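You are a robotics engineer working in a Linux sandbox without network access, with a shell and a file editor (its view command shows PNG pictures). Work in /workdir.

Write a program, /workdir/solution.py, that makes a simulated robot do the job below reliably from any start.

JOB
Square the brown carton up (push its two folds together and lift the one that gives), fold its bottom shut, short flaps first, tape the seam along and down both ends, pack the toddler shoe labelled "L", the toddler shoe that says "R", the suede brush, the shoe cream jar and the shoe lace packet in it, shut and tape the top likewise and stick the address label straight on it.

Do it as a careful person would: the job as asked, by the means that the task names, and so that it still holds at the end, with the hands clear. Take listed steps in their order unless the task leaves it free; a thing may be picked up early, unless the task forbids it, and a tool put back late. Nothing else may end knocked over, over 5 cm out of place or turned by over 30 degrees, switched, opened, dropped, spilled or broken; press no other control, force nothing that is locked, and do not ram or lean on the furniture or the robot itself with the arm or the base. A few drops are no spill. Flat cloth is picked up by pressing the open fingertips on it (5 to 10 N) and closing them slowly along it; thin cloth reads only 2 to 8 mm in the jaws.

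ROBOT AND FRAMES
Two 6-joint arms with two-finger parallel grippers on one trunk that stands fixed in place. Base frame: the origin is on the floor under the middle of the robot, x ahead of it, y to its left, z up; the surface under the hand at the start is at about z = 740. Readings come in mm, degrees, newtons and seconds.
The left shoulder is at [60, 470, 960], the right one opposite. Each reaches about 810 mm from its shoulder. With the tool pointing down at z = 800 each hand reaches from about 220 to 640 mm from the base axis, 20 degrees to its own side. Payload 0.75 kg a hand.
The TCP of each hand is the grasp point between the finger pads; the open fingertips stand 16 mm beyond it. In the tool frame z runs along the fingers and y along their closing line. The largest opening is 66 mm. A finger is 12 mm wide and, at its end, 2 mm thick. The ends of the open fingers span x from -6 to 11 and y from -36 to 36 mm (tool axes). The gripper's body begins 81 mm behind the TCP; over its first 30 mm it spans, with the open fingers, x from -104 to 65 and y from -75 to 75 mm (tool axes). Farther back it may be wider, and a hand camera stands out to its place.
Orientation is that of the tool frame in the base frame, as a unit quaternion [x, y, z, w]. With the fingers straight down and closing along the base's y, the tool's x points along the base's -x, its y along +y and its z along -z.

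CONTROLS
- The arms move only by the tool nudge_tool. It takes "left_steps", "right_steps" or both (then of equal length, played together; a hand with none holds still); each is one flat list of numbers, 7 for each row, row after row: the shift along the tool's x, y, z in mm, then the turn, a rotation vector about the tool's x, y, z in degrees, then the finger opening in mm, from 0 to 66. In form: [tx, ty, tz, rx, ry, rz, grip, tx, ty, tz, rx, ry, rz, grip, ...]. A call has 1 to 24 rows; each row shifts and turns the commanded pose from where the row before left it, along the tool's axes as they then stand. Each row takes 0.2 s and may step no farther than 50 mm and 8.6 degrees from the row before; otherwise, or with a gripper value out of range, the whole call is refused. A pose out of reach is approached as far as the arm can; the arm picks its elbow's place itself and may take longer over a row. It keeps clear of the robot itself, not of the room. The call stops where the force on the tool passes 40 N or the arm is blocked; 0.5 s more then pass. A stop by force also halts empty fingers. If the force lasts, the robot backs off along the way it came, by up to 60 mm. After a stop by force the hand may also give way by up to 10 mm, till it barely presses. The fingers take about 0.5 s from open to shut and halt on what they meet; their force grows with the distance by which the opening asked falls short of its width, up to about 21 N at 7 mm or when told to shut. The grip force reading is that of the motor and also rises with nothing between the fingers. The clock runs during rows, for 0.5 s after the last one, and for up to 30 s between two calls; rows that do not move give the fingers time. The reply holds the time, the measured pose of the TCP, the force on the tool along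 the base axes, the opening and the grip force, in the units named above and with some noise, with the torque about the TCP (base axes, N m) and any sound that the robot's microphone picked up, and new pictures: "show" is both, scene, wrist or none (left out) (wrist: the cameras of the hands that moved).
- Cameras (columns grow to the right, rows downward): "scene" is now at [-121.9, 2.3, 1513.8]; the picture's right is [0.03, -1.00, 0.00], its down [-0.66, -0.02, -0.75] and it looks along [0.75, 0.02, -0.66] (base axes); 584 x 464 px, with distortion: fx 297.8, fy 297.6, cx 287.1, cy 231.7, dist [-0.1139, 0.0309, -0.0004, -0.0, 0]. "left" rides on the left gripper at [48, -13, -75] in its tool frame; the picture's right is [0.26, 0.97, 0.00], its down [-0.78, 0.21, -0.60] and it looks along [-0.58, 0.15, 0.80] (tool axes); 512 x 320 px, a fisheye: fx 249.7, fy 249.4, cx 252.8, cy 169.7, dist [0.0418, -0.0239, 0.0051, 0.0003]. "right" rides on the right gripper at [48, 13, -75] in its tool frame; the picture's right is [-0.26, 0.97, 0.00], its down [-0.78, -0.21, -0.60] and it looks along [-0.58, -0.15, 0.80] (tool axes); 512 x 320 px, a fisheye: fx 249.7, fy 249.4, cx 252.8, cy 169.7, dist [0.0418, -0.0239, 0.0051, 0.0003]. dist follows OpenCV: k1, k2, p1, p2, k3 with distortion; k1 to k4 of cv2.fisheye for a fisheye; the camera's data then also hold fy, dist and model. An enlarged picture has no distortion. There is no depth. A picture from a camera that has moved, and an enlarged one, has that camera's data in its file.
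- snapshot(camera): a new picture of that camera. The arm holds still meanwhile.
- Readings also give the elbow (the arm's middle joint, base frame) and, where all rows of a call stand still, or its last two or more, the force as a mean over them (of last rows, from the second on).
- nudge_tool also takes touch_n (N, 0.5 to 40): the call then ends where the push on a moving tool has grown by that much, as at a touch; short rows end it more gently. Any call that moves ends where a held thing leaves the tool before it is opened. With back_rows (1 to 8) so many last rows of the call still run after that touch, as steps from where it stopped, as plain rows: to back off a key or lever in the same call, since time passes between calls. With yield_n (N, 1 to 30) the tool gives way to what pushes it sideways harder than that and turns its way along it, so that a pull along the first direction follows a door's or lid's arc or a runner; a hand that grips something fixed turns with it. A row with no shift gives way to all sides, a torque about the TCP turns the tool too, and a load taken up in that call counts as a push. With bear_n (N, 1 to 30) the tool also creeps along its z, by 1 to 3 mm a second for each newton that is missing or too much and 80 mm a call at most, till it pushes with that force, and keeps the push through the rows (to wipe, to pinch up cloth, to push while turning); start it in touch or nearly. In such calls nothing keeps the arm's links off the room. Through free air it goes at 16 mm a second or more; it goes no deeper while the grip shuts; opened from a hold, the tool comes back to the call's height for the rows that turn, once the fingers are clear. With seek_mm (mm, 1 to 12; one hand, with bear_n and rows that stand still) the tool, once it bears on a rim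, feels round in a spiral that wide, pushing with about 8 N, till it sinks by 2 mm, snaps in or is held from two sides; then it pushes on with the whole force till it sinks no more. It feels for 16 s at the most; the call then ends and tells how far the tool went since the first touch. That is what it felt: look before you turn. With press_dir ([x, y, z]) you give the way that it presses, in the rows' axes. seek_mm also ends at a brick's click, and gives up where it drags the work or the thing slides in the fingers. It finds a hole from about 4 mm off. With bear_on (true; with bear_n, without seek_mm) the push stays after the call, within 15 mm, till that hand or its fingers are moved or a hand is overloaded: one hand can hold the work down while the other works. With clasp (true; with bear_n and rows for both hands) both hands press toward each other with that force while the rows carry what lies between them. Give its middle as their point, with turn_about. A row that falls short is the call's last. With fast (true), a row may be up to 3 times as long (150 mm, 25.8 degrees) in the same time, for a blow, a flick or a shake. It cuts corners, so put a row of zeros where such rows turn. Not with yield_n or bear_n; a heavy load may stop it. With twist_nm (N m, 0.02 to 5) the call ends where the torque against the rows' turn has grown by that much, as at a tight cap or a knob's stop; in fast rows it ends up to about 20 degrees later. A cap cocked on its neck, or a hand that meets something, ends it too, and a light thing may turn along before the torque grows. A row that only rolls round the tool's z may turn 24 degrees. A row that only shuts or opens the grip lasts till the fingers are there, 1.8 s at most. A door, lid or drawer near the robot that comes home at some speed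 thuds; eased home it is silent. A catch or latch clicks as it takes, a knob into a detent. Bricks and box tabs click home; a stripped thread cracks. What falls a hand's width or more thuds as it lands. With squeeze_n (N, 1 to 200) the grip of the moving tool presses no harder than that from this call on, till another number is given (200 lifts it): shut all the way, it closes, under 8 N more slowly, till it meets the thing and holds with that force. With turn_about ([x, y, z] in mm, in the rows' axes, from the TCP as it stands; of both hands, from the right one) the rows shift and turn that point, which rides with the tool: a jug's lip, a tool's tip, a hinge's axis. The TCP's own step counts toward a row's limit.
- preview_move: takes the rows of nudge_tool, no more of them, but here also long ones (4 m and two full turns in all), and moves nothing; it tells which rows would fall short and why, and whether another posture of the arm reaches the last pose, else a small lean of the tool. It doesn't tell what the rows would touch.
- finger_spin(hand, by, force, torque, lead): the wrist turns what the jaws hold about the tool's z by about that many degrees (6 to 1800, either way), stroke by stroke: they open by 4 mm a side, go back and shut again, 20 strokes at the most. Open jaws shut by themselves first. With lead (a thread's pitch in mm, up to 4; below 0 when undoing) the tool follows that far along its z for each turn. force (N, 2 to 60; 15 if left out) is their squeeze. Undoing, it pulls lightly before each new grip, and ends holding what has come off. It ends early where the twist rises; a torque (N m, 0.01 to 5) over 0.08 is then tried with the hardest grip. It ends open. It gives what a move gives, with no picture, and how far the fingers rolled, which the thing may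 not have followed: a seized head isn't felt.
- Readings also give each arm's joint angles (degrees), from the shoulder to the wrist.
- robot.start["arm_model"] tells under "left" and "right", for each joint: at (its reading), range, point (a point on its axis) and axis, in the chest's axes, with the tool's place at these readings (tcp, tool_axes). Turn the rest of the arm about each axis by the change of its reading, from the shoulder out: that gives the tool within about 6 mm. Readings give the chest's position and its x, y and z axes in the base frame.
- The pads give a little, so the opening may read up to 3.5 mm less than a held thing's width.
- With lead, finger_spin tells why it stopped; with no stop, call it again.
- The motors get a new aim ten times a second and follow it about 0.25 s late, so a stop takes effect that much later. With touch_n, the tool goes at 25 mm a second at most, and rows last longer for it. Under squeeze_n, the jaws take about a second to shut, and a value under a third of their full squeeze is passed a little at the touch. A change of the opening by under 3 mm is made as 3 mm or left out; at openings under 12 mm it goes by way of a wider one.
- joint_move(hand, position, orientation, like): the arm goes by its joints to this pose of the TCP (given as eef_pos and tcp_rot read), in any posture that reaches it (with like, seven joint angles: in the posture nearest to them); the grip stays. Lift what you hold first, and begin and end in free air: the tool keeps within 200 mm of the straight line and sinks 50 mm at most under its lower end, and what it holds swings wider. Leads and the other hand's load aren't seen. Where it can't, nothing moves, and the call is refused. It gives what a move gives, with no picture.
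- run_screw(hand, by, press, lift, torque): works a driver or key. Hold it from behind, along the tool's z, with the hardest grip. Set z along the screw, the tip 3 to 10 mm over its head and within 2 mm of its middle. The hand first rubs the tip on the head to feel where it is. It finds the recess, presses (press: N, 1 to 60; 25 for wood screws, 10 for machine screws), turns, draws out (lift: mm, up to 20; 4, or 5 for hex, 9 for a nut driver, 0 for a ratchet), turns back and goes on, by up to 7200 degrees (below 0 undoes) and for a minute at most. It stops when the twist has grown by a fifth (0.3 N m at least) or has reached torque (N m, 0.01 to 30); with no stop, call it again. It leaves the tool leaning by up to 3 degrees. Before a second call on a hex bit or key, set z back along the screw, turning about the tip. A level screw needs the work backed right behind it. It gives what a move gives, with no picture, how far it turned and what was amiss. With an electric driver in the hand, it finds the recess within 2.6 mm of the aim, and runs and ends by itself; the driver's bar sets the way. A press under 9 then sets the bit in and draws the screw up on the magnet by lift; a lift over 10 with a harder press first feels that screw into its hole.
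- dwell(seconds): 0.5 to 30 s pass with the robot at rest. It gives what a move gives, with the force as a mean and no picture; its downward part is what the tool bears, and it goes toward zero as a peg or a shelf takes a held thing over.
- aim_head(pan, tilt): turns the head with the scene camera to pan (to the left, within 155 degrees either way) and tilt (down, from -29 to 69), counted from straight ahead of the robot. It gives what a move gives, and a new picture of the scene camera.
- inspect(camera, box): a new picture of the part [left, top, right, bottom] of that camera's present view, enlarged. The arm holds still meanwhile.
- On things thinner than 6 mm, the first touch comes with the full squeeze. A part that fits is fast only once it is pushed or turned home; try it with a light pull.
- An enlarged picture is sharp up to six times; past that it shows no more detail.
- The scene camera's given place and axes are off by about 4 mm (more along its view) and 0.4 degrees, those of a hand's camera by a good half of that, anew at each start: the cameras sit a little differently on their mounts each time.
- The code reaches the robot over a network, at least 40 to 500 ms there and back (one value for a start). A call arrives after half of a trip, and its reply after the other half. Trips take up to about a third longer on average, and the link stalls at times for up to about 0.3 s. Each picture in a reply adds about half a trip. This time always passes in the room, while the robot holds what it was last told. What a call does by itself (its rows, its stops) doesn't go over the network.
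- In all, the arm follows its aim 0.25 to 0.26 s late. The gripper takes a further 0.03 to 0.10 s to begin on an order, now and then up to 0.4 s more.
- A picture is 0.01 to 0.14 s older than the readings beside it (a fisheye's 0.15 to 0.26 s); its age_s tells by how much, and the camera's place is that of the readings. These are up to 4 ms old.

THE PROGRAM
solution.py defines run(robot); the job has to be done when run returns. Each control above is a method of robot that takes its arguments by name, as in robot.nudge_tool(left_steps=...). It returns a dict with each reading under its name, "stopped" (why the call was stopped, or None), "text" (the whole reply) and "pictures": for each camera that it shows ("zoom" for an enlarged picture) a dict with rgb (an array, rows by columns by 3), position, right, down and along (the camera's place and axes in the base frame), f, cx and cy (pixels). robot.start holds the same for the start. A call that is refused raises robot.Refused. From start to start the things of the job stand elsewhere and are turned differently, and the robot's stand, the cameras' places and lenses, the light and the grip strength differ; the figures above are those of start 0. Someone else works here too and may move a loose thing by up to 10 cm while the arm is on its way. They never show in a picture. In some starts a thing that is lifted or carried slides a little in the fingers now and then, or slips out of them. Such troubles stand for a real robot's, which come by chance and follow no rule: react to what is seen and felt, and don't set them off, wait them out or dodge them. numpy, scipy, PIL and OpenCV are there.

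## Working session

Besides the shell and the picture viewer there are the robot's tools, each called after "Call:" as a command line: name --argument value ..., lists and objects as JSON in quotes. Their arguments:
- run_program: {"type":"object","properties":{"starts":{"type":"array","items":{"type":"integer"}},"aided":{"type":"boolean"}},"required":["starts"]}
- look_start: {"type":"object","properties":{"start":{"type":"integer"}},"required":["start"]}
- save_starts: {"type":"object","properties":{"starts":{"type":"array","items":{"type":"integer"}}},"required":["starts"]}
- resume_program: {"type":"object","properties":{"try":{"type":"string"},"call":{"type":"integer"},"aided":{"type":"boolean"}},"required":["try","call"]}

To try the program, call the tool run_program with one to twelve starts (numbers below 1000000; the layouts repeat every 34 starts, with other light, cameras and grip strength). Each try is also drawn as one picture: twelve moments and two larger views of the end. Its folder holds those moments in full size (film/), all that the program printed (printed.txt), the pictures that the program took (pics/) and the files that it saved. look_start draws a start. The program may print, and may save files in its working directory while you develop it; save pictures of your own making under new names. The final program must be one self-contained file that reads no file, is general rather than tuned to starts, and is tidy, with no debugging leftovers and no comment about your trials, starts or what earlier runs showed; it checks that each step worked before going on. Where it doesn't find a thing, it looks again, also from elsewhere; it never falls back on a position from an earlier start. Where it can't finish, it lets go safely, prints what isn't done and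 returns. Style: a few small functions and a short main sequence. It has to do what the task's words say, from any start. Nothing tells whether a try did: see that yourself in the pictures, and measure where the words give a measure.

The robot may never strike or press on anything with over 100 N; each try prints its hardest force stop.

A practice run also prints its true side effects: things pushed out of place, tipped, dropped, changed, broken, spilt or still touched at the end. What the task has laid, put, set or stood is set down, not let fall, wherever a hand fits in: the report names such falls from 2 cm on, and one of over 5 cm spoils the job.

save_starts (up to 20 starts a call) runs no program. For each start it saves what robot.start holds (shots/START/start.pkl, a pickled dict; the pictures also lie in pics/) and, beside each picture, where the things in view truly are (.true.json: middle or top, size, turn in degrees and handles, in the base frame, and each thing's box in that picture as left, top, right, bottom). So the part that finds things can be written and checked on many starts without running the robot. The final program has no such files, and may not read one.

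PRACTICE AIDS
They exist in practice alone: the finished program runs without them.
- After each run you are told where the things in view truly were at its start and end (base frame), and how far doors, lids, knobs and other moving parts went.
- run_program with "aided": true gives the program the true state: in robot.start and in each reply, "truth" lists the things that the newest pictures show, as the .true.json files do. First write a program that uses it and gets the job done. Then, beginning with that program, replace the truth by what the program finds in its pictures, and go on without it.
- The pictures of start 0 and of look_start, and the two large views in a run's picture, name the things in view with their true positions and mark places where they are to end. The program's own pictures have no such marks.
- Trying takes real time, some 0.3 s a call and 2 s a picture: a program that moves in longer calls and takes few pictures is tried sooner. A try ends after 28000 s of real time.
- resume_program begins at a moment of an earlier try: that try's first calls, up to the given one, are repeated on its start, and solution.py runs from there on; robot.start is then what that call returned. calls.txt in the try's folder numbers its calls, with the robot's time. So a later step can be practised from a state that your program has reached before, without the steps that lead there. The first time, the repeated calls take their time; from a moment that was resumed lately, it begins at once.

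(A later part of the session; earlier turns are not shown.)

```bash
cd /workdir && wc -l src/*.py && cat src/b_rig.py
```

```text
  244 src/a_kin.py
  241 src/b_rig.py
  126 src/c_view.py
  118 src/d_cal.py
  106 src/e_things.py
  118 src/f_carton.py
  121 src/f_track.py
  262 src/g_fold.py
  228 src/h_tape.py
  249 src/i_pack.py
   86 src/j_plan.py
  276 src/k_main.py
 2175 total


# ---------------------------------------------------------------- moving the arms

class Arm:
    """One arm: what it reads, what it was told, and how its true pose differs from the reading."""

    def __init__(self, hand, reply):
        self.hand, self.side = hand, SIDE[hand]
        self.zero, self.shift, self.mount = np.zeros(6), np.zeros(3), pose()
        self.drag, self.trim = np.zeros(6), np.zeros(6)
        self.grip = 66.0
        self.unload()
        self.read(reply)
        self.rebase()

    def unload(self):
        """The burden is the weight in the hand, with where it acts; the cargo is the outline of what is held."""
        self.burden, self.cargo = np.zeros(4), np.zeros((0, 3))

    def read(self, reply):
        self.raw = pose(reply[self.hand + '_eef_pos'], Rotation.from_quat(reply[self.hand + '_tcp_rot']).as_matrix())
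        self.joints = np.delete(reply[self.hand + '_joint angles'], 2)
        self.width, self.force = reply[self.hand + '_gripper_width'], vec(*reply[self.hand + '_contact_force'])

    def rebase(self):
        self.sent, self.aim, self.q = self.raw, self.tcp, self.joints.copy()

    def error(self, q):
        """What turns a pose as read at the joint angles q into the true one."""
        return shifted(arm_frames(self.side, q + self.zero)[-1], self.shift) @ inv(arm_frames(self.side, q)[-1])

    @property
    def tcp(self):
        return self.error(self.joints) @ self.raw

    def solve(self, t):
        qs = [q - self.zero for q in postures(self.side, shifted(t, -self.shift))]
        if not qs or joint_room(nearest(qs, self.q)) < 0:
            raise Trouble(f'a place is out of reach of the {self.hand} arm')
        return nearest(qs, self.q)

    def whirls(self, t):
        """Whether the step to t turns a joint too far for one row; with a straight elbow, its friction would read as a blow."""
        most = np.interp(self.q[2], (48, 80), (4, 16))
        return np.abs(self.solve(t) - self.q).max() > most and gap(self.aim, t) + size(twist(self.aim, t)) > 0.5

    def lead(self, t):
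        """The pose to ask for so that the soft joints, with their friction and load, come to rest at t."""
        q = self.solve(t)
        self.drag = np.clip(self.drag + (q - self.q) / 0.4, -1, 1)
        self.trim = self.trim * np.exp(-np.abs(q - self.q).max() / 15)
        self.q, self.aim = q, t
        f = arm_frames(self.side, q)
        held = torques(self.side, f, self.burden[:3], -UP * self.burden[3])
        load = held[1] + sum(m * size(f[i][:2, 3] - f[0][:2, 3]) for i, m in ((2, 0.0085), (4, 0.0060), (6, 0.0045)))
        friction = vec(0.13, 0.58 + 0.09 * load, 0.42 + 0.15 * held[2], 0.05, 0.3, 0.15)
        sag = vec(0, 0.28 + 0.18 * load, 0.25, 0, 0.05, 0) + held * vec(0, 0.06, 0.25, 1.2, 1.1, 5.5)
        return arm_frames(self.side, q - sag + friction * self.drag + self.trim)[-1]

    def pushing(self, t, force, where=(0, 0, 16)):
        """The pose to aim at so that the hand, held up at t, pushes with that force."""
        q = self.solve(t) + self.zero
        give = torques(self.side, arm_frames(self.side, q), where, force) * vec(0.3, 0.15, 0.2, 0.8, 0.6, 3.5)
        return shifted(arm_frames(self.side, q + give)[-1], self.shift)

    def rows_to(self, goal, n):
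        rows = []
        for k in range(n, 0, -1):
            step = blend(self.sent, goal, 1 / k)
            rows.append([*(inv(self.sent) @ step)[:3, 3], *twist(self.sent, step), self.grip])
            self.sent = step
        return np.round(rows, 4).tolist()

    def clearance(self, q, blocks):
        f = arm_frames(self.side, q + self.zero)
        hand = at(f[6], np.vstack([hand_points(self.grip), self.cargo]))
        forearm = np.linspace(f[2][:3, 3], f[4][:3, 3], 7)
        return min(distance(hand, blocks + arm_boxes(self.side, q)[:2]), distance(forearm, blocks) - 45)


def route(arm, goal, blocks):
    """Joint angles to pass through, in straight lines of joint space, so that the arm keeps clear of the blocks."""
    reach = vec(9, 9, 7, 3, 4, 2)
    span = lambda a, b: size((a - b) * reach)
    ends = [(q, arm.clearance(q, blocks) - 4) for q in (arm.joints, goal)]

    def free(a, b):
        way = np.linspace(a, b, 2 + int(span(a, b) / 25))
        way = np.random.default_rng(0).permutation(way)
        return all(arm.clearance(q, blocks) > min(35, *(c + 0.12 * span(q, e) for e, c in ends)) for q in way)

    if free(arm.joints, goal):
        return [goal]
    rng, trees = np.random.default_rng(1), ([[arm.joints]], [[goal]])
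    for n in range(600):
        via = arm.joints + rng.uniform() * (goal - arm.joints) + rng.normal(0, 60 + n, 6) / reach
        via = np.clip(via, LIMITS[0] + vec(12, 12, 43, 12, 12, 12), LIMITS[1] - vec(12, 12, 40, 12, 12, 12))
        ways = [min(tree, key=lambda way: span(way[-1], via)) + [via] for tree in trees]
        joined = [free(*way[-2:]) for way in ways]
        if all(joined):
            return ways[0][1:] + ways[1][-2::-1]
        for tree, way, ok in zip(trees, ways, joined):
            tree += [way] * ok
    raise Trouble(f'the {arm.hand} arm finds no free way')


class Rig:
    """The robot, with what is known of the things on the table."""

    def __init__(self, robot):
        self.robot = robot
        self.arms = {hand: Arm(hand, robot.start) for hand in SIDE}
        self.left, self.right = self.arms.values()
        self.head_mount, self.overview, self.heard = pose(), None, ''
        self.blocks, self.places, self.packed = {}, {}, []
        self.carton = self.leaflet = self.work = self.gun_home = self.hold = self.holder = self.labelling = None
        self.fails = 0

    @contextmanager
    def without(self, name):
        """Leaves that thing out of what is in the way."""
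        kept = self.blocks.pop(name, [])
        try:
            yield
        finally:
            self.blocks.setdefault(name, kept)

    def call(self, control, **args):
        try:
            reply = getattr(self.robot, control)(**args)
        except self.robot.Refused as refusal:
            raise Trouble(f'{control} was refused: {refusal}')
        if 'left_eef_pos' in reply:
            for arm in self.arms.values():
                arm.read(reply)
        self.heard += str(reply.get('heard') or '')
        if reply.get('stopped'):
            for hand, arm in self.arms.items():
                arm.sent = arm.raw
                if hand + '_steps' in args or hand == args.get('hand'):
                    arm.rebase()
            raise Trouble(reply['stopped'])
        return reply

    def move(self, speed=150, spin=40, grip=None, rest=0, touch=None, **paths):
        """Leads one hand or both through poses; grip is one opening or one for each hand."""
        paths = {self.arms[hand]: [p] if isinstance(p, np.ndarray) else p for hand, p in paths.items()}
        for arm in paths if grip is not None else []:
            arm.grip = grip[arm.hand] if isinstance(grip, dict) else grip
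        steps = [[arm.aim for arm in paths]]
        for k in range(max(map(len, paths.values()))):
            legs = [(a, p[min(k, len(p) - 1)]) for a, p in zip(steps[-1], paths.values())]
            n = 1 + int(max(max(gap(a, b) / min(speed / 5, 35), size(twist(a, b)) / min(spin / 5, 6.5)) for a, b in legs) - 1e-6)
            steps += [[blend(a, b, (i + 1) / n) for a, b in legs] for i in range(n)]
        rows, steps = {arm.hand + '_steps': [] for arm in paths}, steps[1:] + steps[-1:] * rest
        try:
            while steps:
                if any(arm.whirls(t) for arm, t in zip(paths, steps[0])):
                    steps.insert(0, [blend(arm.aim, t, 0.5) for arm, t in zip(paths, steps[0])])
                    continue
                goals = {arm: arm.lead(t) for arm, t in zip(paths, steps.pop(0))}
                n = 1 + int(max(max(gap(arm.sent, t) / 48, size(twist(arm.sent, t)) / 8.4) for arm, t in goals.items()))
                for arm, t in goals.items():
                    rows[arm.hand + '_steps'] += arm.rows_to(t, n)
        except Trouble:
            for arm in paths:
                self.swing(arm.hand, arm.joints)
            raise
        for k in range(0, len(next(iter(rows.values()))), 24):
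            self.call('nudge_tool', **{name: sum(r[k:k + 24], []) for name, r in rows.items()}, **{'touch_n': touch} if touch else {})

    def settle(self, *hands, tries=2):
        """Takes out what is left between aim and pose in free air."""
        for _ in range(tries):
            off = [arm for arm in map(self.arms.get, hands) if gap(arm.tcp, arm.aim) > 1.5]
            for arm in off:
                arm.trim = arm.trim + np.clip(0.9 * (arm.q - arm.solve(arm.tcp)), -2, 2)
            if off:
                self.move(rest=1, **{arm.hand: arm.aim for arm in off})

    def jaws(self, hand, width):
        self.move(grip=width, rest=2, **{hand: self.arms[hand].aim})
        return self.arms[hand].width

    def swing(self, hand, q):
        arm = self.arms[hand]
        arm.q, arm.trim, arm.drag = q, np.zeros(6), np.sign(np.round(q - arm.joints))
        arm.sent = arm.lead(shifted(arm_frames(arm.side, q + arm.zero)[-1], arm.shift))
        self.call('joint_move', hand=hand, position=arm.sent[:3, 3].tolist(), like=np.insert(q, 2, 0).tolist(),
                  orientation=Rotation.from_matrix(arm.sent[:3, :3]).as_quat().tolist())

    def obstacles(self, hand):
        other = self.right if hand == 'left' else self.left
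        return FIXTURES + sum(self.blocks.values(), []) + arm_boxes(other.side, other.joints + other.zero, other.width)

    def go(self, hand, path, grip=None):
        """Takes the hand round all that is known to the start of the path, in the posture that suits the whole path."""
        arm = self.arms[hand]
        found = [(r, track[0] - arm.zero, track) for r, track in tracks(arm.side, [shifted(t, -arm.shift) for t in path])]
        if not found:
            raise Trouble(f'a place is out of reach of the {hand} arm')
        _, goal, _ = min(found, key=lambda f: np.abs(f[1] - arm.joints).max() + np.abs(f[2][:, 3]).mean() + 30 * max(0, 12 - f[0]))
        start = arm.joints
        for via in route(arm, goal, self.obstacles(hand)):
            for q in straight_parts(arm.side, start, via):
                self.swing(hand, q)
            start = via
        if grip is not None:
            arm.grip = grip

    def park(self, *hands):
        for hand in hands:
            self.go(hand, [point((300, 490 * SIDE[hand], 1060), 0, 80)])

    def snap(self, hand):
        arm = self.arms[hand]
        view = View(self.call('nudge_tool', show='wrist', **{hand + '_steps': [0] * 6 + [arm.grip]})['pictures'][hand])
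        view.pose = arm.error(arm.joints) @ view.given @ arm.mount
        hide_fingers(view, arm.side, arm.width)
        return view

    def zoom(self, centre, half):
        """The scene camera's view of what lies within half of centre."""
        high, wide = self.overview.rgb.shape[:2]
        reach = min(half * self.overview.f[1] / size(centre - self.overview.pose[:3, 3]), high / 2 - 1) * vec(wide / high, 1)
        middle = np.clip(self.overview.project(centre)[0], reach, (wide, high) - reach)
        view = View(self.call('inspect', camera='scene', box=[int(v) for v in (*middle - reach, *middle + reach)])['pictures']['zoom'])
        view.pose = view.given @ self.head_mount
        for arm in self.arms.values():
            for frame, half in arm_boxes(arm.side, arm.joints + arm.zero, arm.width):
                view.hide(at(frame, shell(-half - 4, half + 4, 999)))
        return view


def straight_parts(side, a, b):
    """Splits a joint move till the tool keeps near the straight line of each part, as joint_move demands."""
    way = np.array([arm_frames(side, q)[-1][:3, 3] for q in np.linspace(a, b, 7)])
    if np.linalg.norm(way - np.linspace(way[0], way[-1], 7), axis=1).max() < 150 and way[:, 2].min() > way[[0, -1], 2].min() - 30:
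        return [b]
    return straight_parts(side, a, (a + b) / 2) + straight_parts(side, (a + b) / 2, b)
```

```bash
cd /workdir && cat src/k_main.py
```

```text
# ---------------------------------------------------------------- the steps of the job

def survey(rig):
    """Learns how far arms and cameras are off, and finds what is on the table."""
    rig.blocks['unseen'] = [box(pose(), (200, -700, 700), (900, 700, 815)), box(pose(), (620, -450, 700), (900, 450, 1040))]
    rig.park(*SIDE)
    rig.overview = View(rig.call('aim_head', pan=0, tilt=52)['pictures']['scene'])
    note_carton(rig, Flat(spot(420, 105, 0)).find(rig.overview, 225))
    note_carton(rig, Flat(survey_flat(rig, look_at_carton(rig).place)))
    unmoved(rig)
    rig.overview.hide(corners(rig.carton.boxes()))
    rig.leaflet = find_placard(rig.overview)
    rig.blocks['leaflet'] = [box(rig.leaflet @ turn(LEFT, 26), (0, -225, -60), (150, 225, 320))]
    for hand in SIDE:
        look_round(rig, hand)
    del rig.blocks['unseen']


def make_room(rig):
    """Draws the tape gun aside if the hand could not take it from beside the carton at the usual work place."""
    gun, carton = look_at_gun(rig), box(USUAL, (-88, -123, 0), (88, 123, ON_FLAPS + LID))

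    def eases(place):
        yield distance(at(place @ on_gun(85, 0), hand_points(50)), [carton]) + 8
        yield 15 if place is gun else drawing_ease(rig, gun, place)

    with rig.without('gun'):
        aside = best_place([(0, gun)] + [(8 + d / 20, shifted(gun, -d * LEFT)) for d in range(30, 111, 10)], eases)
    if aside is not gun:
        shift_gun(rig, gun, aside)


def square_up(rig):
    """Draws the flat carton to where there is room for it, and opens it into a tube."""
    rig.work = choose_work_place(rig, ON_FLAPS, USUAL[:2, 3], lambda work: shutting_eases(rig, work))
    goal = choose_flat_place(rig, rig.carton.place, rig.work)
    if goal is not rig.carton.place:
        slide_flat(rig, rig.carton.place, goal)
        expect(gap(look_at_carton(rig).place, goal) < 25, 'the flat carton has not followed the fingers')
    lift_fold(rig, rig.carton.place, (0, 1, -1, 2, -2)[rig.fails])
    rig.holder = 'right'
    note_carton(rig, Carton(rig.carton.place, LYING, flaps(), flaps()))


def true_up(rig):
    """The hand that holds the tube down leans it till its walls stand square; after a failed try, it bears on it harder."""
    arm = rig.arms[rig.holder]
    for _ in range(3):
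        if abs(look_at_carton(rig, 40).shear) < 1.3:
            break
        rig.move(speed=25, rest=2, **{arm.hand: shifted(arm.aim, -170 * sin(rig.carton.shear) * rig.carton.place[:3, 1])})
    if rig.fails == 1:
        rig.move(speed=25, rest=2, **{arm.hand: arm.pushing(arm.aim, -4 * UP)})
    return rig.carton.place


def start_near_short(rig):
    fold_lying(rig, true_up(rig), 'left')
    confirm_flaps(rig, flaps(near=STARTED), 'the short flap has sprung open')


def start_far_short(rig):
    if rig.holder == 'right':
        take_over(rig, rig.carton.place)
        rig.holder = 'left'
    flat = true_up(rig)
    fold_lying(rig, flat, 'right')
    confirm_flaps(rig, flaps(near=STARTED, far=STARTED), 'the short flap has sprung open')
    rig.move(left=[on_tube(flat, 50), shifted(on_tube(flat, 70), flat[:3, :3] @ (-80, 160, 0))])
    rig.holder = None


def upend(rig, move, expected, otherwise):
    """Lets the picture tell whether a move has worked: the carton may stand as it should though it has slipped."""
    try:
        move()
    except Trouble as trouble:
        otherwise = str(trouble)
        withdraw(rig)
    confirm(rig, expected, otherwise, 0.6)


def stand_bottom_up(rig):
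    flat = look_at_carton(rig).place
    standing = Carton(raised(rig.work, -ON_FLAPS), move_by(z=ON_FLAPS), rig.carton.upper, flaps())
    upend(rig, lambda: stand_up(rig, flat, rig.work), standing, 'the carton does not stand')


def in_reach(rig, eases=shutting_eases):
    """The carton's frame; if it has strayed too far from the work place, it is first carried back."""
    with rig.without('carton'):
        here, there = (min(eases(rig, frame)) for frame in (rig.carton.frame, rig.work))
    if here < min(there - 7, 0):
        carry(rig, moving(rig.carton.frame, rig.work))
        rig.carton.place = rig.work @ inv(rig.carton.attitude)
        look_at_carton(rig)
    return rig.carton.frame


def fold_shorts(rig):
    sink_shorts(rig, in_reach(rig), min(rig.carton.upper[1], STARTED))
    confirm_flaps(rig, flaps(near=68, far=75), 'the short flaps have sprung open')


def fold_first_long(rig):
    fold_right_long(rig, in_reach(rig))
    confirm_flaps(rig, flaps(48, 88, 0, 86), 'the long flap has sprung open')


def fold_last_long(rig):
    fold_left_long(rig, in_reach(rig))
    confirm_flaps(rig, SHUT, 'the long flaps are not down')
    rig.holder = 'left'


def tape_seam(rig):
    """Tapes the seam while the left hand holds it shut, and once more if the tape has gaps."""
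    if not rig.holder:
        fold_last_long(rig)
    work = rig.carton.frame
    gun = take_gun(rig, work)
    rig.holder, rig.carton.upper = None, LOOSE
    with or_else(lambda: put_gun(rig, gun, work)):
        roll_tape(rig, work)
        put_gun(rig, gun, work)
    rig.park('right')
    confirm_flaps(rig, SHUT, 'the tape does not hold the flaps')
    expect(tape_on(rig) or rig.fails > 1, 'a part of the seam is without tape')


def turn_over(rig):
    high = in_reach(rig, lambda rig, high: turning_eases(rig, high, rig.work))
    low = choose_work_place(rig, UPRIGHT, rig.work[:2, 3], lambda work: upright_eases(rig, high, work))
    upright = Carton(raised(low, -UPRIGHT), move_by(z=UPRIGHT), flaps(), SHUT)
    upend(rig, lambda: carry(rig, turning(high, low)), upright, 'the carton has not turned over')
    rig.work = low
    rig.park('right')


def choose_thing(rig):
    """The next thing to pack and how to take it; one that lies too far off is drawn in first."""
    for _ in range(6):
        look_round(rig, 'left')
        plans = {name: plan_grasp(rig, name) for name in WANTED['left'] if name not in rig.packed}
        name = max(plans, key=lambda name: min(plans[name][0], 4))
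        if plans[name][0] >= 0:
            return name, *plans[name][1:]
        draw_in(rig, max(plans, key=lambda name: plan_drawing(rig, name)[0]))
        rig.park('left')
    raise Trouble('none of the things can be taken')


def pack_one(rig):
    """Packs a thing; one that slips out of the fingers over the open carton is in it, too."""
    if len(rig.packed) == len(WANTED['left']):
        return
    rig.park('left')
    look_at_carton(rig)
    work = in_reach(rig, packing_eases)
    name, place, lean = choose_thing(rig)
    kind = kind_of(name)
    way = plan_lowering(work, kind, rig.packed, lean)
    hand = pick(rig, name, place, lean)
    with or_else(lambda: put_back(rig, kind, hand)):
        try:
            rig.move(left=raised(hand, 70))
            rig.go('left', densely(way))
            unmoved(rig)
            set_down(rig, kind, way)
        finally:
            if not carrying_one(rig, kind) and (abs(at(inv(work), rig.left.tcp[:3, 3])[:2]) < (75, 110)).all():
                rig.packed.append(name)


def fetch_label(rig):
    rig.park('left')
    look_at_carton(rig)
    work = in_reach(rig) if rig.fails else rig.carton.frame
    label = raised(look_at(rig, 'right', 'label'), LABEL_HIGH)
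    goal, az = plan_label(rig, label, work)
    take_label(rig, label, goal, az)
    expect(label_over(rig, goal), 'the label is not in the fingers')
    rig.holder, rig.labelling = 'right', (inv(work) @ goal, az)


def stick_label(rig):
    goal, az = rig.labelling
    with suppress(Trouble):
        unmoved(rig)
    lay_label(rig, rig.carton.frame @ goal, az)
    rig.holder = None
    rig.park('right')


def smooth_label(rig):
    goal, _ = rig.labelling
    press_label(rig, rig.carton.frame @ goal)
    rig.park('left')
    expect(label_straight(rig, look_at_carton(rig).frame @ goal), 'the label is not straight on the lid')


def gun_back_home(rig):
    """Draws the gun back to where it lay at first, or close by if the carton is in the way."""
    astray = lambda gun: gap(gun, rig.gun_home) > 35 or size(twist(gun, rig.gun_home)) > 15
    gun = look_at_gun(rig)
    if astray(gun):
        places = [(size(d) / 5, shifted(rig.gun_home, (*d, 0))) for d in product((-12, 0, 12), (-22, -11, 0))]
        with rig.without('gun'):
            goal = best_place(places, lambda place: [drawing_ease(rig, gun, place)])
        expect(not astray(shift_gun(rig, gun, goal)), 'the tape gun has not followed the hand')


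def let_go(rig, arm):
    """Lowers what the hand holds till it rests on something, and opens the fingers."""
    with suppress(Trouble):
        for touch, way in ((None, 8), (12, 500)):
            rig.move(speed=25, touch=touch, **{arm.hand: raised(arm.aim, np.clip(TABLE + 30 - arm.aim[2, 3], -way, 0))})
    rig.jaws(arm.hand, min(arm.width + 20, 66))


def withdraw(rig):
    """Lets go and takes the hands clear, but for one that holds the carton or the label: a stop has made that one slack."""
    for hand, arm in rig.arms.items():
        if hand == rig.holder:
            with suppress(Trouble):
                rig.move(speed=25, rest=1, **{hand: arm.aim})
            continue
        arm.aim = arm.tcp
        with suppress(Trouble):
            if arm.grip == 0 and arm.width > 1:
                let_go(rig, arm)
            arm.unload()
            if arm.tcp[2, 3] < 1020:
                rig.move(speed=90, **{hand: raised(back(arm.aim, 45), 30)})
                rig.move(**{hand: raised(arm.aim, 50)})
        with suppress(Trouble):
            rig.park(hand)


def attempt(rig, what, step):
    """Tries a step up to five times, each time from a fresh look; says whether it has worked."""
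    for rig.fails in range(5):
        try:
            if rig.fails and step is not survey:
                look_at_carton(rig)
            step(rig)
            return True
        except Trouble as trouble:
            print(f'Trouble while trying to {what}: {trouble}')
            withdraw(rig)
    return False


def shutting(end):
    return [(f'fold the short flaps of the {end}', fold_shorts), (f'fold a long flap of the {end}', fold_first_long),
            (f'fold the last flap of the {end}', fold_last_long), (f'tape the {end}', tape_seam)]


JOB = [('look the table over', survey), ('make room to work', make_room), ('square the carton up', square_up),
       ('start one short flap', start_near_short), ('start the other short flap', start_far_short),
       ('stand the carton bottom up', stand_bottom_up), *shutting('bottom'), ('turn the carton over', turn_over),
       *[(f'pack the {nth} thing', pack_one) for nth in ('first', 'second', 'third', 'fourth', 'fifth')], *shutting('top'),
       ('fetch the label', fetch_label), ('stick the label on', stick_label), ('press the label down', smooth_label)]


def run(robot):
    rig = Rig(robot)
    undone = [what for what, _ in dropwhile(lambda step: attempt(rig, *step), JOB)]
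    rig.holder = None
    withdraw(rig)
    if rig.gun_home is not None and not attempt(rig, 'put the tape gun back', gun_back_home):
        undone.append('put the tape gun back')
    withdraw(rig)
    print('Not done: ' + '; '.join(undone) if undone else 'All done.')
```

```bash
cd /workdir && cat src/i_pack.py && cat tools/tv.py && cat tools/m.sh
```

```text
# ---------------------------------------------------------------- packing

GOODS = {'shoe': (130, 56, 44), 'brush': (95, 34, 28), 'packet': (75, 40, 22), 'jar': (52, 52, 38)}


def thing_box(kind, place):
    length, width, height = GOODS[kind]
    return box(place, (-length / 2, -width / 2, 0), (length / 2, width / 2, height))


def grasp(kind, lean=0):
    """The hand on a thing, leaning back along its length by that much more than it will in the carton."""
    tip, el = {'shoe': ((-22, 0, 16), 76), 'jar': ((0, 0, 7), 90)}.get(kind, ((14, 0, 7), 90))
    return point(tip, 0, el - lean)


def nearing(kind, place, lean):
    """The hand's way to a thing, from where its camera sees it well."""
    hand = place @ grasp(kind, lean)
    return [peering(1, raised(place, 20)[:3, 3], 165, hand), raised(hand, 45), hand]


def plan_grasp(rig, name):
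    """The best way to take the thing: (merit, its pose as the hand takes it, lean)."""
    kind, place = kind_of(name), rig.places[name]
    merit = lambda way: min(ease(rig, 'left', nearing(kind, *way), 66, least=-6), 14) - 0.3 * abs(way[1]) - 0.1 * way[1] * (kind != 'shoe')
    turns = range(0, 360, 20) if kind == 'jar' else (0, 180)
    with rig.without(name):
        way = max(((place @ turn(UP, a), lean) for a in turns for lean in range(-15, 16, 5)), key=merit)
        return merit(way), *way


def slot(kind, packed):
    """The shoes lie side by side at the far end; the small things fill the near end from its sides to its middle."""
    kinds = list(map(kind_of, packed))
    if kind == 'shoe':
        return 36 - 72 * kinds.count('shoe'), -46
    widths = [GOODS[k][1] for k in kinds + [kind] if k != 'shoe']
    across = (widths[-1] / 2 - 72, 72 - widths[-1] / 2, (widths[0] - widths[min(1, len(widths) - 1)]) / 2)[len(widths) - 1]
    return across, 54 if kind == 'jar' else 67


def lowering(work, kind, t, s, lean, inside=0):
    """The hand's way down into the carton, where it leans by inside; it is tilted so that its body stays in the middle of the opening."""
    tilt, deep = -0.46 * t, s - 6 * (kind == 'shoe')
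    rim = GOODS[kind][1] / 2 * abs(sin(tilt)) + GOODS[kind][0] / 2.5 * abs(sin(lean - inside))
    hand = lambda share, s, h, lean: work @ move_by(t * share, s, h) @ turn(LEFT, tilt * share) @ turn(UP, -90) @ grasp(kind, lean)
    return [hand(0.3, 0.3 * s, 165, 10 if kind == 'shoe' else 20), hand(1, s, 48 + rim, inside / 2),
            hand(1, deep, -27 + rim, inside), hand(1, deep, -47 + rim, inside)]


def plan_lowering(work, kind, packed, lean):
    """The way that sets a thing down as level as the arm's reach allows; at the near end, the hand has no room to lean back."""
    forward = min(lean, 0) * (kind != 'shoe')
    return max((lowering(work, kind, *slot(kind, packed), lean, forward * k) for k in (1, 0.5, 0)), key=lambda way: min(room(1, way), 9))


def pick(rig, name, place, lean):
    """Takes the thing as it lies at a last close look, and gives the hand's pose there."""
    kind = kind_of(name)
    rig.go('left', densely(nearing(kind, place, lean)), grip=66)
    seen = look_closely(rig, 'left', name)
    turned_by = wrap(yaw_of(seen) - yaw_of(place), 180) * (kind != 'jar')
    expect(abs(turned_by) < 20, f'the {kind} has been turned')
    hand = spot(*seen[:2, 3], yaw_of(place) + turned_by) @ grasp(kind, lean)
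    rig.move(left=raised(hand, 55))
    rig.settle('left')
    rig.move(left=hand, speed=80)
    rig.settle('left')
    expect(holds(rig.jaws('left', 0), kind), f'the {kind} is not in the fingers')
    note(rig, name)
    rig.left.cargo = at(inv(grasp(kind, lean)), corners([thing_box(kind, pose())], 40))
    return hand


def holds(width, kind):
    return GOODS[kind][1] * 0.55 < width < GOODS[kind][1] + 6


def set_down(rig, kind, way):
    """Follows the way with a thing in the fingers, lets it go at the end and comes back."""
    for t in way[1:-1]:
        rig.move(left=t, speed=100)
        rig.settle('left')
    rig.move(left=way[-1], speed=40, rest=1)
    expect(holds(rig.left.width, kind), f'the {kind} has slipped out of the fingers')
    rig.jaws('left', min(rig.left.width + 12, 66))
    rig.left.unload()
    rig.move(left=way[-3::-1], speed=120)


def carrying_one(rig, kind):
    return rig.left.grip == 0 and holds(rig.left.width, kind)


def put_back(rig, kind, hand):
    if carrying_one(rig, kind):
        rig.move(left=raised(rig.left.tcp, max(0, 990 - rig.left.tcp[2, 3])), speed=90)
        rig.go('left', [raised(hand, 90), hand])
        set_down(rig, kind, [raised(hand, h) for h in (90, 25, 0)])


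def drawings(kind, place):
    """Ways to draw a thing toward the left shoulder, pinched at its near end or raked from behind: (cost, (opening, hand, end))."""
    length, width, height = GOODS[kind]
    home = bearing(place[:3, 3] - shoulder(1))
    along = home + wrap(yaw_of(place) - home, 180) * (kind != 'jar')
    for el, skew, pull in product(range(36, 67, 5), range(-42, 29, 14), (60, 100)):
        cost, way = (100 - pull) / 14 + abs(skew) / 14, turn(UP, home + skew)[:3, 0] * -pull
        hand = spot(*place[:2, 3], along) @ point((37 - length / 2, 0, 8), np.clip(skew, -14, 14), el)
        yield cost, (66, hand, shifted(hand, way))
        c, s = abs(cos(along - home - skew)), abs(sin(along - home - skew)) + 1e-9
        behind = min(length / 2 * c + width / 2 * s, (width / 2 + 28 * c) / s) + 9 + 13 * cos(el) / sin(el)
        tip = at(spot(*place[:2, 3], home + skew), (behind, 0, height - 13))
        yield cost + 1, (44, point(tip, home + skew, el), point(tip + way, home + skew, el + pull / 5))


def drawing_path(hand, end):
    return densely([raised(hand, 60), hand, end, raised(end, 60)], 2)


def plan_drawing(rig, name):
    """The best way to draw the thing to where the hand can take it from above: (merit, opening, hand, end)."""
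    kind, place = kind_of(name), rig.places[name]

    def eases(way):
        opening, hand, end = way
        there = shifted(place, (end - hand)[:3, 3] * (1, 1, 0))
        yield ease(rig, 'left', drawing_path(hand, end), opening, least=-6)
        yield clear_of_things(rig, corners([thing_box(kind, there)], 20)) + 5
        yield max(0, distance(there[None, :3, 3], rig.blocks['carton']) - 30) / 4

    with rig.without(name):
        way = best_place(list(drawings(kind, place)), eases)
        return min(eases(way)), *way


def draw_in(rig, name):
    kind, _ = kind_of(name), look_at(rig, 'left', name)
    merit, opening, hand, end = plan_drawing(rig, name)
    expect(merit > -3, f'the {kind} is out of reach')
    rig.go('left', drawing_path(hand, end), grip=opening)
    rig.move(left=raised(hand, 50), speed=60)
    rig.settle('left')
    rig.move(left=hand, speed=50)
    rig.settle('left')
    note(rig, name)
    expect(opening < 66 or holds(rig.jaws('left', 0), kind), f'the {kind} is not in the fingers')
    rig.move(left=end, speed=50, rest=1)
    rig.jaws('left', opening)
    rig.move(left=[shifted(end, (hand - end)[:3, 3] * 0.06 + 12 * UP), raised(end, 90)], speed=90)


# ---------------------------------------------------------------- the address label

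LABEL_HIGH = 75


def label_corner(az):
    """Where the label's free end is pinched; fingers that come from the side keep farther from the feeder's edge."""
    return vec(np.interp(az, (45, 90), (-38, -47)), -17, 0)


def on_label(az, h=0, dx=0, pitch=8):
    """The fingers on the corner of the label, in the label's frame."""
    return pose(label_corner(az) + (dx, 0, h)) @ turn(LEFT, pitch) @ point((0, 0, 0), az, 0, 90)


def peeling(label, az):
    hand = label @ point(label_corner(az), az, 8, 90)
    pulled = lambda out, h: shifted(hand, h * UP - out * label[:3, 0])
    return [raised(back(hand, 60), 90), back(hand, 50), hand, pulled(25, 6), pulled(50, 60), pulled(0, 120)]


def laying(goal, az):
    """The hand's way down to the lid, and out from under the label."""
    down = [goal @ on_label(az, *key) for key in ((62, 8, 10), (44, 8, 10), (25, 3, 12), (8, 0, 14))]
    return down + [goal @ move_by(4, -34) @ on_label(az, 13, 0, 14), goal @ move_by(4, -50) @ on_label(az, 100, 0, 14)]


def dab(goal, x, y=0, h=0):
    return point(at(goal, (x, y, h)), -88, 52)


def plan_label(rig, label, work):
    """Where the label goes, along the seam or else across it, and from which side it is pinched: (goal, azimuth)."""
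    def eases(plan):
        goal, az = plan
        yield clear_of_things(rig, np.vstack([at(t, GRIPPER_POINTS) for t in laying(goal, az)])) + 3
        yield room(1, [dab(goal, 25, 0, 90), dab(goal, 48, -22), dab(goal, -48, -22)]) + 3
        yield room(-1, densely(peeling(label, az) + laying(goal, az), 2)) + 3
        with rig.without('label'):
            yield ease(rig, 'right', peeling(label, az), 26)
    goals = [(cost + abs(s) / 16, work @ move_by(t, s, LID) @ turn(UP, yaw))
             for cost, t, yaw in ((0, -42, -90), (7, -22, 0)) for s in range(-50, 26, 15)]
    return best_place([(cost + abs(az - 50) / 15, (goal, az)) for cost, goal in goals for az in range(10, 91, 10)], eases)


def take_label(rig, label, goal, az):
    way = peeling(label, az) + laying(goal, az)[:1]
    rig.go('right', densely(way + laying(goal, az)[1:]), grip=26)
    rig.move(right=way[1])
    rig.settle('right')
    rig.move(right=way[2], speed=50)
    rig.settle('right')
    rig.jaws('right', 0)
    rig.move(right=way[3], speed=25)
    rig.move(right=way[4:], speed=90)


def label_over(rig, goal):
    """Whether something white hangs over that place on the lid."""
    view = rig.zoom(goal[:3, 3], 150)
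    brown = view.sample(cardness(view), view.project(at(goal, shell((-26, 5, 58), (0, 28, 59), 4))))
    return np.mean(brown > 0.5) < 0.5


def lay_label(rig, goal, az):
    """Lowers the label's drooping end on the lid, pins it and draws the fingers out from under the other end."""
    way = laying(goal, az)
    rig.go('left', [dab(goal, 25, 0, 150), dab(goal, 25), dab(goal, 50), dab(goal, -50)], grip=0)
    rig.move(right=way[0])
    rig.settle('right')
    rig.move(right=way[1:4], speed=30)
    rig.move(left=dab(goal, 25, 0, 15))
    rig.settle('left')
    rig.move(left=rig.left.pushing(dab(goal, 25), -8 * UP), speed=30, rest=1)
    rig.jaws('right', 14)
    rig.move(right=way[4], speed=30)
    rig.move(right=way[5])
    rig.move(left=dab(goal, 25, 0, 40), speed=60)


def press_label(rig, goal):
    """Dabs the label down from end to end; stroking it would drag the carton along."""
    rig.go('left', [dab(goal, 25, 0, 40), dab(goal, 50), dab(goal, -50)], grip=0)
    for x in (48, 3, -22, -46):
        pressed = rig.left.pushing(dab(goal, x), -6 * UP)
        rig.move(left=[dab(goal, x, 0, 20), pressed, pressed, dab(goal, x, 0, 20)], speed=60)
    rig.move(left=dab(goal, -46, 0, 120))


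def label_straight(rig, goal):
    view, (x, y) = rig.zoom(goal[:3, 3], 150), goal[:2, 3]
    view.pose = spot(x, y, 0, LABEL_HIGH) @ inv(goal) @ view.pose
    sure, label = find(view, 'label', (x - 60, x + 60, y - 60, y + 60))[0]
    return sure > SURE['label'] and abs(yaw_of(label)) < 8
"""tv.py run start from to: calls with each moved hand's offset from its aim (calibrated-free), joint deviation and the truth"""
exec(open('/workdir/tools/u.py').read())
d=rdir(int(sys.argv[1]),sys.argv[2]); T=trace(d); a,b=map(int,sys.argv[3:5]); last=None
def fl(tr):
    o=[]
    for t in tr:
        if 'carton' in t['name'] and 'inside' not in t['name']:
            n=t['name'][13:].replace(' flap','').replace('back','K').replace('front','F').replace('left','L').replace('right','R').replace(' bottom','b').replace(' top','t').replace(' wall','w')
            if 'now' not in t: o.append('%s y%.0f t%s'%([int(x) for x in t['centre']],t['yaw'],t['tilt']))
            elif abs(t['now'])>=1 and n not in('Kw','Rw'): o.append('%s=%.0f'%(n,t['now']))
    return ' '.join(sorted(o))
for e in T:
    if a<=e['n']<=b:
        s='%d %s %s'%(e['n'],e['name'][:5],'/'.join(x for x in e['at'] if x not in('move','dev_main') and not x.startswith('st_'))[-22:]); r=e['r']
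        for h,side in SIDE.items():
            if h+'_eef_pos' in r and (last is None or e['n']==a or size(e['q'][h]-last['q'][h])>1e-6 or r['stopped']):
                q=np.delete(r[h+'_joint angles'],2); off=(arm_frames(side,q)[-1]-arm_frames(side,e['q'][h])[-1])[:3,3]
                s+=' |%s %s off %s F %s q3 %d q5 %d'%(h[0],e['aim'][h][:3,3].astype(int),off.round().astype(int),np.round(r[h+'_contact_force']).astype(int),q[2],q[4])
        print(s.replace('[ ','[').replace('  ',' ').replace('  ',' '),fl(r.get('truth',[])) if e['pics'] else '',r.get('heard') or '',(r.get('stopped') or '')[:90])
    last=e
#!/bin/bash
# m.sh run: troubles, stops and tape logs only
for d in /workdir/runs/$(printf %03d $1)_*; do echo "-- $(basename $d)"; grep -E '!!|STOP|GAVE|FAIL|REFUSED|^   > (slide|shift|draw|carry)|^   ~ (\[|tints)' $d/log.txt | sed -e "s/\['//g; s/'\]//g; s/', '/:/g" -e 's/  */ /g' -e 's/Trouble while trying to //' | cut -c1-${W:-150} | awk '/^ > |tints/{printf "%s;",$0; p=1; next}{if(p)print ""; p=0; print}END{if(p)print ""}' | sed -e 's/ ~ tints/ T/g' -e 's/ > //g'; done
```

```bash
cd /workdir && bash tools/m.sh 114 | sed -E 's/; T ([0-9-]+ ){12}[0-9-]+//g' | cut -c1-600
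```

```text
-- 114_start1003
slide_flat (483 167 7) (430 167 5);
 !! square the carton up: the folds do not give
shift_gun (585 -207 -2) (499 -237 6);
 ~ [0 -2 0 1] | | rr(25) | | [4 0 -2 2] | | rrr | rrr | | [4 0 -1 0] | | | | | S | [5 0 1 0]
 T 0 0; T 50 53;
 !! tape the bottom: a part of the seam is without tape
carry;
 ~ [0 -1 0 1] | | rr(25) | | [5 0 -1 2] | | rrr | rrr | | [4 0 -1 0] | | | Sr | | S | [6 1 2 0]
 T 1 1; T 49 54;
 !! tape the bottom: a part of the seam is without tape
carry;
 ~ [0 -2 -1 1] | | rr(25) | | [3 -2 -3 2] | | rrr | rrr | | [2 0 -4 0] | | r | r | | S | [4 0 -1 0]
 T 46 44; T 50 54;carry;draw_in other shoe;draw_in brush;draw_in brush;carry;
 ~ [1 -2 0 1] | | rr(25) | | [5 -1 0 2] | | rrr | rrr | | [4 0 0 0] | | r | r | | S | [5 1 3 0]
 T 41 36; T 62 65;shift_gun (500 -223 9) (585 -208 -2);
-- 114_start1034
slide_flat (439 101 0) (430 81 0);
 ~ [0 -2 -1 0] | | rr(24) | | [3 -1 -2 2] | | rrr | rrr | | [1 0 -3 0] | | r(23) | r(24) | (23) | S | [3 0 -2 -1]
 T 39 36; T 63 67;carry;
 ~ [0 -2 -1 0] | | rr(24) | | [2 -2 -3 1] | | rrr | rrr | | [1 0 -3 0] | | r | r | | S | [2 0 -3 0]
 T 51 47; T 71 73;
-- 114_start1036
 ~ [2 -1 -1 0] | | rr(24) | | [5 0 -3 2] | | rrr | rrr | | [10 1 -2 0] | | r | r | | S | [18 2 -1 0]
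 T 51 48; T 56 59;carry;
 #227 STOP dev_main:attempt:pack_one:move stopped in row 3 (left hand): the held thing left the tool; the commanded pose is now the measured one
 !! pack the first thing: stopped in row 3 (left hand): the held thing left the tool; the commanded pose is now the measured one
 #322 STOP pack_one:set_down:settle:move stopped in row 2 (left hand): the force on the tool passed its limit at 44 N (the readings are from after the
 !! pack the fourth thing: stopped in row 2 (left hand): the force on the tool passed its limit at 44 N (the readings are from after the stop); the co
 #327 STOP attempt:withdraw:let_go:move stopped in row 12 (left hand): the force on the tool changed by as much as was asked; the commanded pose now l
 !! pack the fourth thing: not to be found: jar
 !! pack the fourth thing: not to be found: jar
 !! pack the fourth thing: not to be found: jar
 !! pack the fourth thing: not to be found: jar
GAVE UP pack4
-- 114_start1038
shift_gun (410 -397 7) (426 -356 -9);
 ~ [3 -1 0 0] | | r(26) | | [9 1 0 1] | | rrr | rrr | | [7 3 -1 0] | | r(24) | (24) | (24) | S | [11 2 4 0]
 T 59 55; T 54 56;carry;
 #237 STOP dev_main:attempt:pack_one:move stopped in row 3 (left hand): the held thing left the tool; the commanded pose is now the measured one
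 !! pack the first thing: stopped in row 3 (left hand): the held thing left the tool; the commanded pose is now the measured one
draw_in brush;
 ~ [3 0 0 0] | | r(26) | | [8 2 2 1] | | rrr | rrr | | [7 4 1 0] | | r(24) | (24) | (23) | S | [13 3 14 0]
 T 68 67; T 53 56;shift_gun (423 -363 -9) (410 -397 7);
-- 114_start1039
shift_gun (433 -381 12) (454 -319 -12);
 ~ [4 -1 1 1] | | r(26) | | [9 0 0 1] | | rrr | rrr | | [7 0 0 0] | | r | r | | S | [9 2 3 0]
 T 42 39; T 45 47;carry;
 REFUSED joint_move it found no way there; nothing moved
 REFUSED joint_move it found no way there; nothing moved
 REFUSED joint_move it found no way there; nothing moved
 REFUSED joint_move it found no way there; nothing moved
 !! pack the first thing: joint_move was refused: it found no way there; nothing moved
 REFUSED joint_move it found no way there; nothing moved
 REFUSED joint_move it found no way there; nothing moved
 !! pack the first thing: joint_move was refused: it found no way there; nothing moved
 REFUSED joint_move it found no way there; nothing moved
 REFUSED joint_move it found no way there; nothing moved
 !! pack the first thing: joint_move was refused: it found no way there; nothing moved
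 REFUSED joint_move it found no way there; nothing moved
 REFUSED joint_move it found no way there; nothing moved
 !! pack the first thing: joint_move was refused: it found no way there; nothing moved
 REFUSED joint_move it found no way there; nothing moved
 REFUSED joint_move it found no way there; nothing moved
 !! pack the first thing: joint_move was refused: it found no way there; nothing moved
 REFUSED joint_move it found no way there; nothing moved
GAVE UP pack1
 REFUSED joint_move it found no way there; nothing moved
-- 114_start1040
 ~ [1 -1 -1 0] | | rr(24) | | [5 0 -3 1] | | rrr | rrr | | [3 1 -4 0] | | r | r | | S | [4 1 -2 0]
 T 53 49; T 61 63;carry;
 !! pack the fourth thing: the jar is not where it was
draw_in packet;
 ~ [5 -19 -8 0] | [4 -16 -7 0]
 !! tape the top: the tape gun has slid toward the fingertips
 ~ [0 -1 -2 0] | | rr(24) | | [1 0 -2 1] | | rr | rrr | | [1 0 -3 0] | | r | r | | S | [2 1 0 0]
 T 67 61; T 68 68;
-- 114_start1041
slide_flat (332 28 -3) (415 28 0);shift_gun (455 -354 11) (467 -312 -5);
 #169 STOP tape_seam:take_gun:lift_gun:move stopped in row 9 (right hand): the held thing left the tool; the commanded pose is now the measured one
 !! tape the bottom: stopped in row 9 (right hand): the held thing left the tool; the commanded pose is now the measured one
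 ~ [0 -2 0 0] | | rr(25) | | [3 0 0 1] | | rrr | rrr | r | [3 1 0 0] | | | | | S | [4 1 1 0]
 T 1 0; T 39 38;
 !! tape the bottom: a part of the seam is without tape
carry;
 ~ [0 -1 0 0] | | rr(26) | | [5 0 0 1] | | rrr | rrr | | [4 1 0 0] | | r | r(23) | | S | [6 1 2 0]
 T 65 63; T 40 40;carry;
 ~ [0 -3 0 0] | | r(26) | r | [5 -1 -3 1] | | rrr | rrr | | [4 1 -3 0] | | r | rSr | | S | [7 1 0 0]
 T 71 61; T 55 61;shift_gun (465 -318 -3) (455 -354 11);
-- 114_start1042
 ~ [0 -1 0 0] | | rr(25) | | [4 0 -2 2] | | rrr | rrr | | [3 0 -3 0] | | r | r | | S | [3 0 -2 0]
 T 49 45; T 58 64;carry;
 ~ [2 -2 0 1] | | rr(24) | | [6 -1 -1 1] | | rrr | rrr | | [5 0 -1 0] | | r | r | | S | [8 0 -1 0]
 T 54 49; T 66 67;
```

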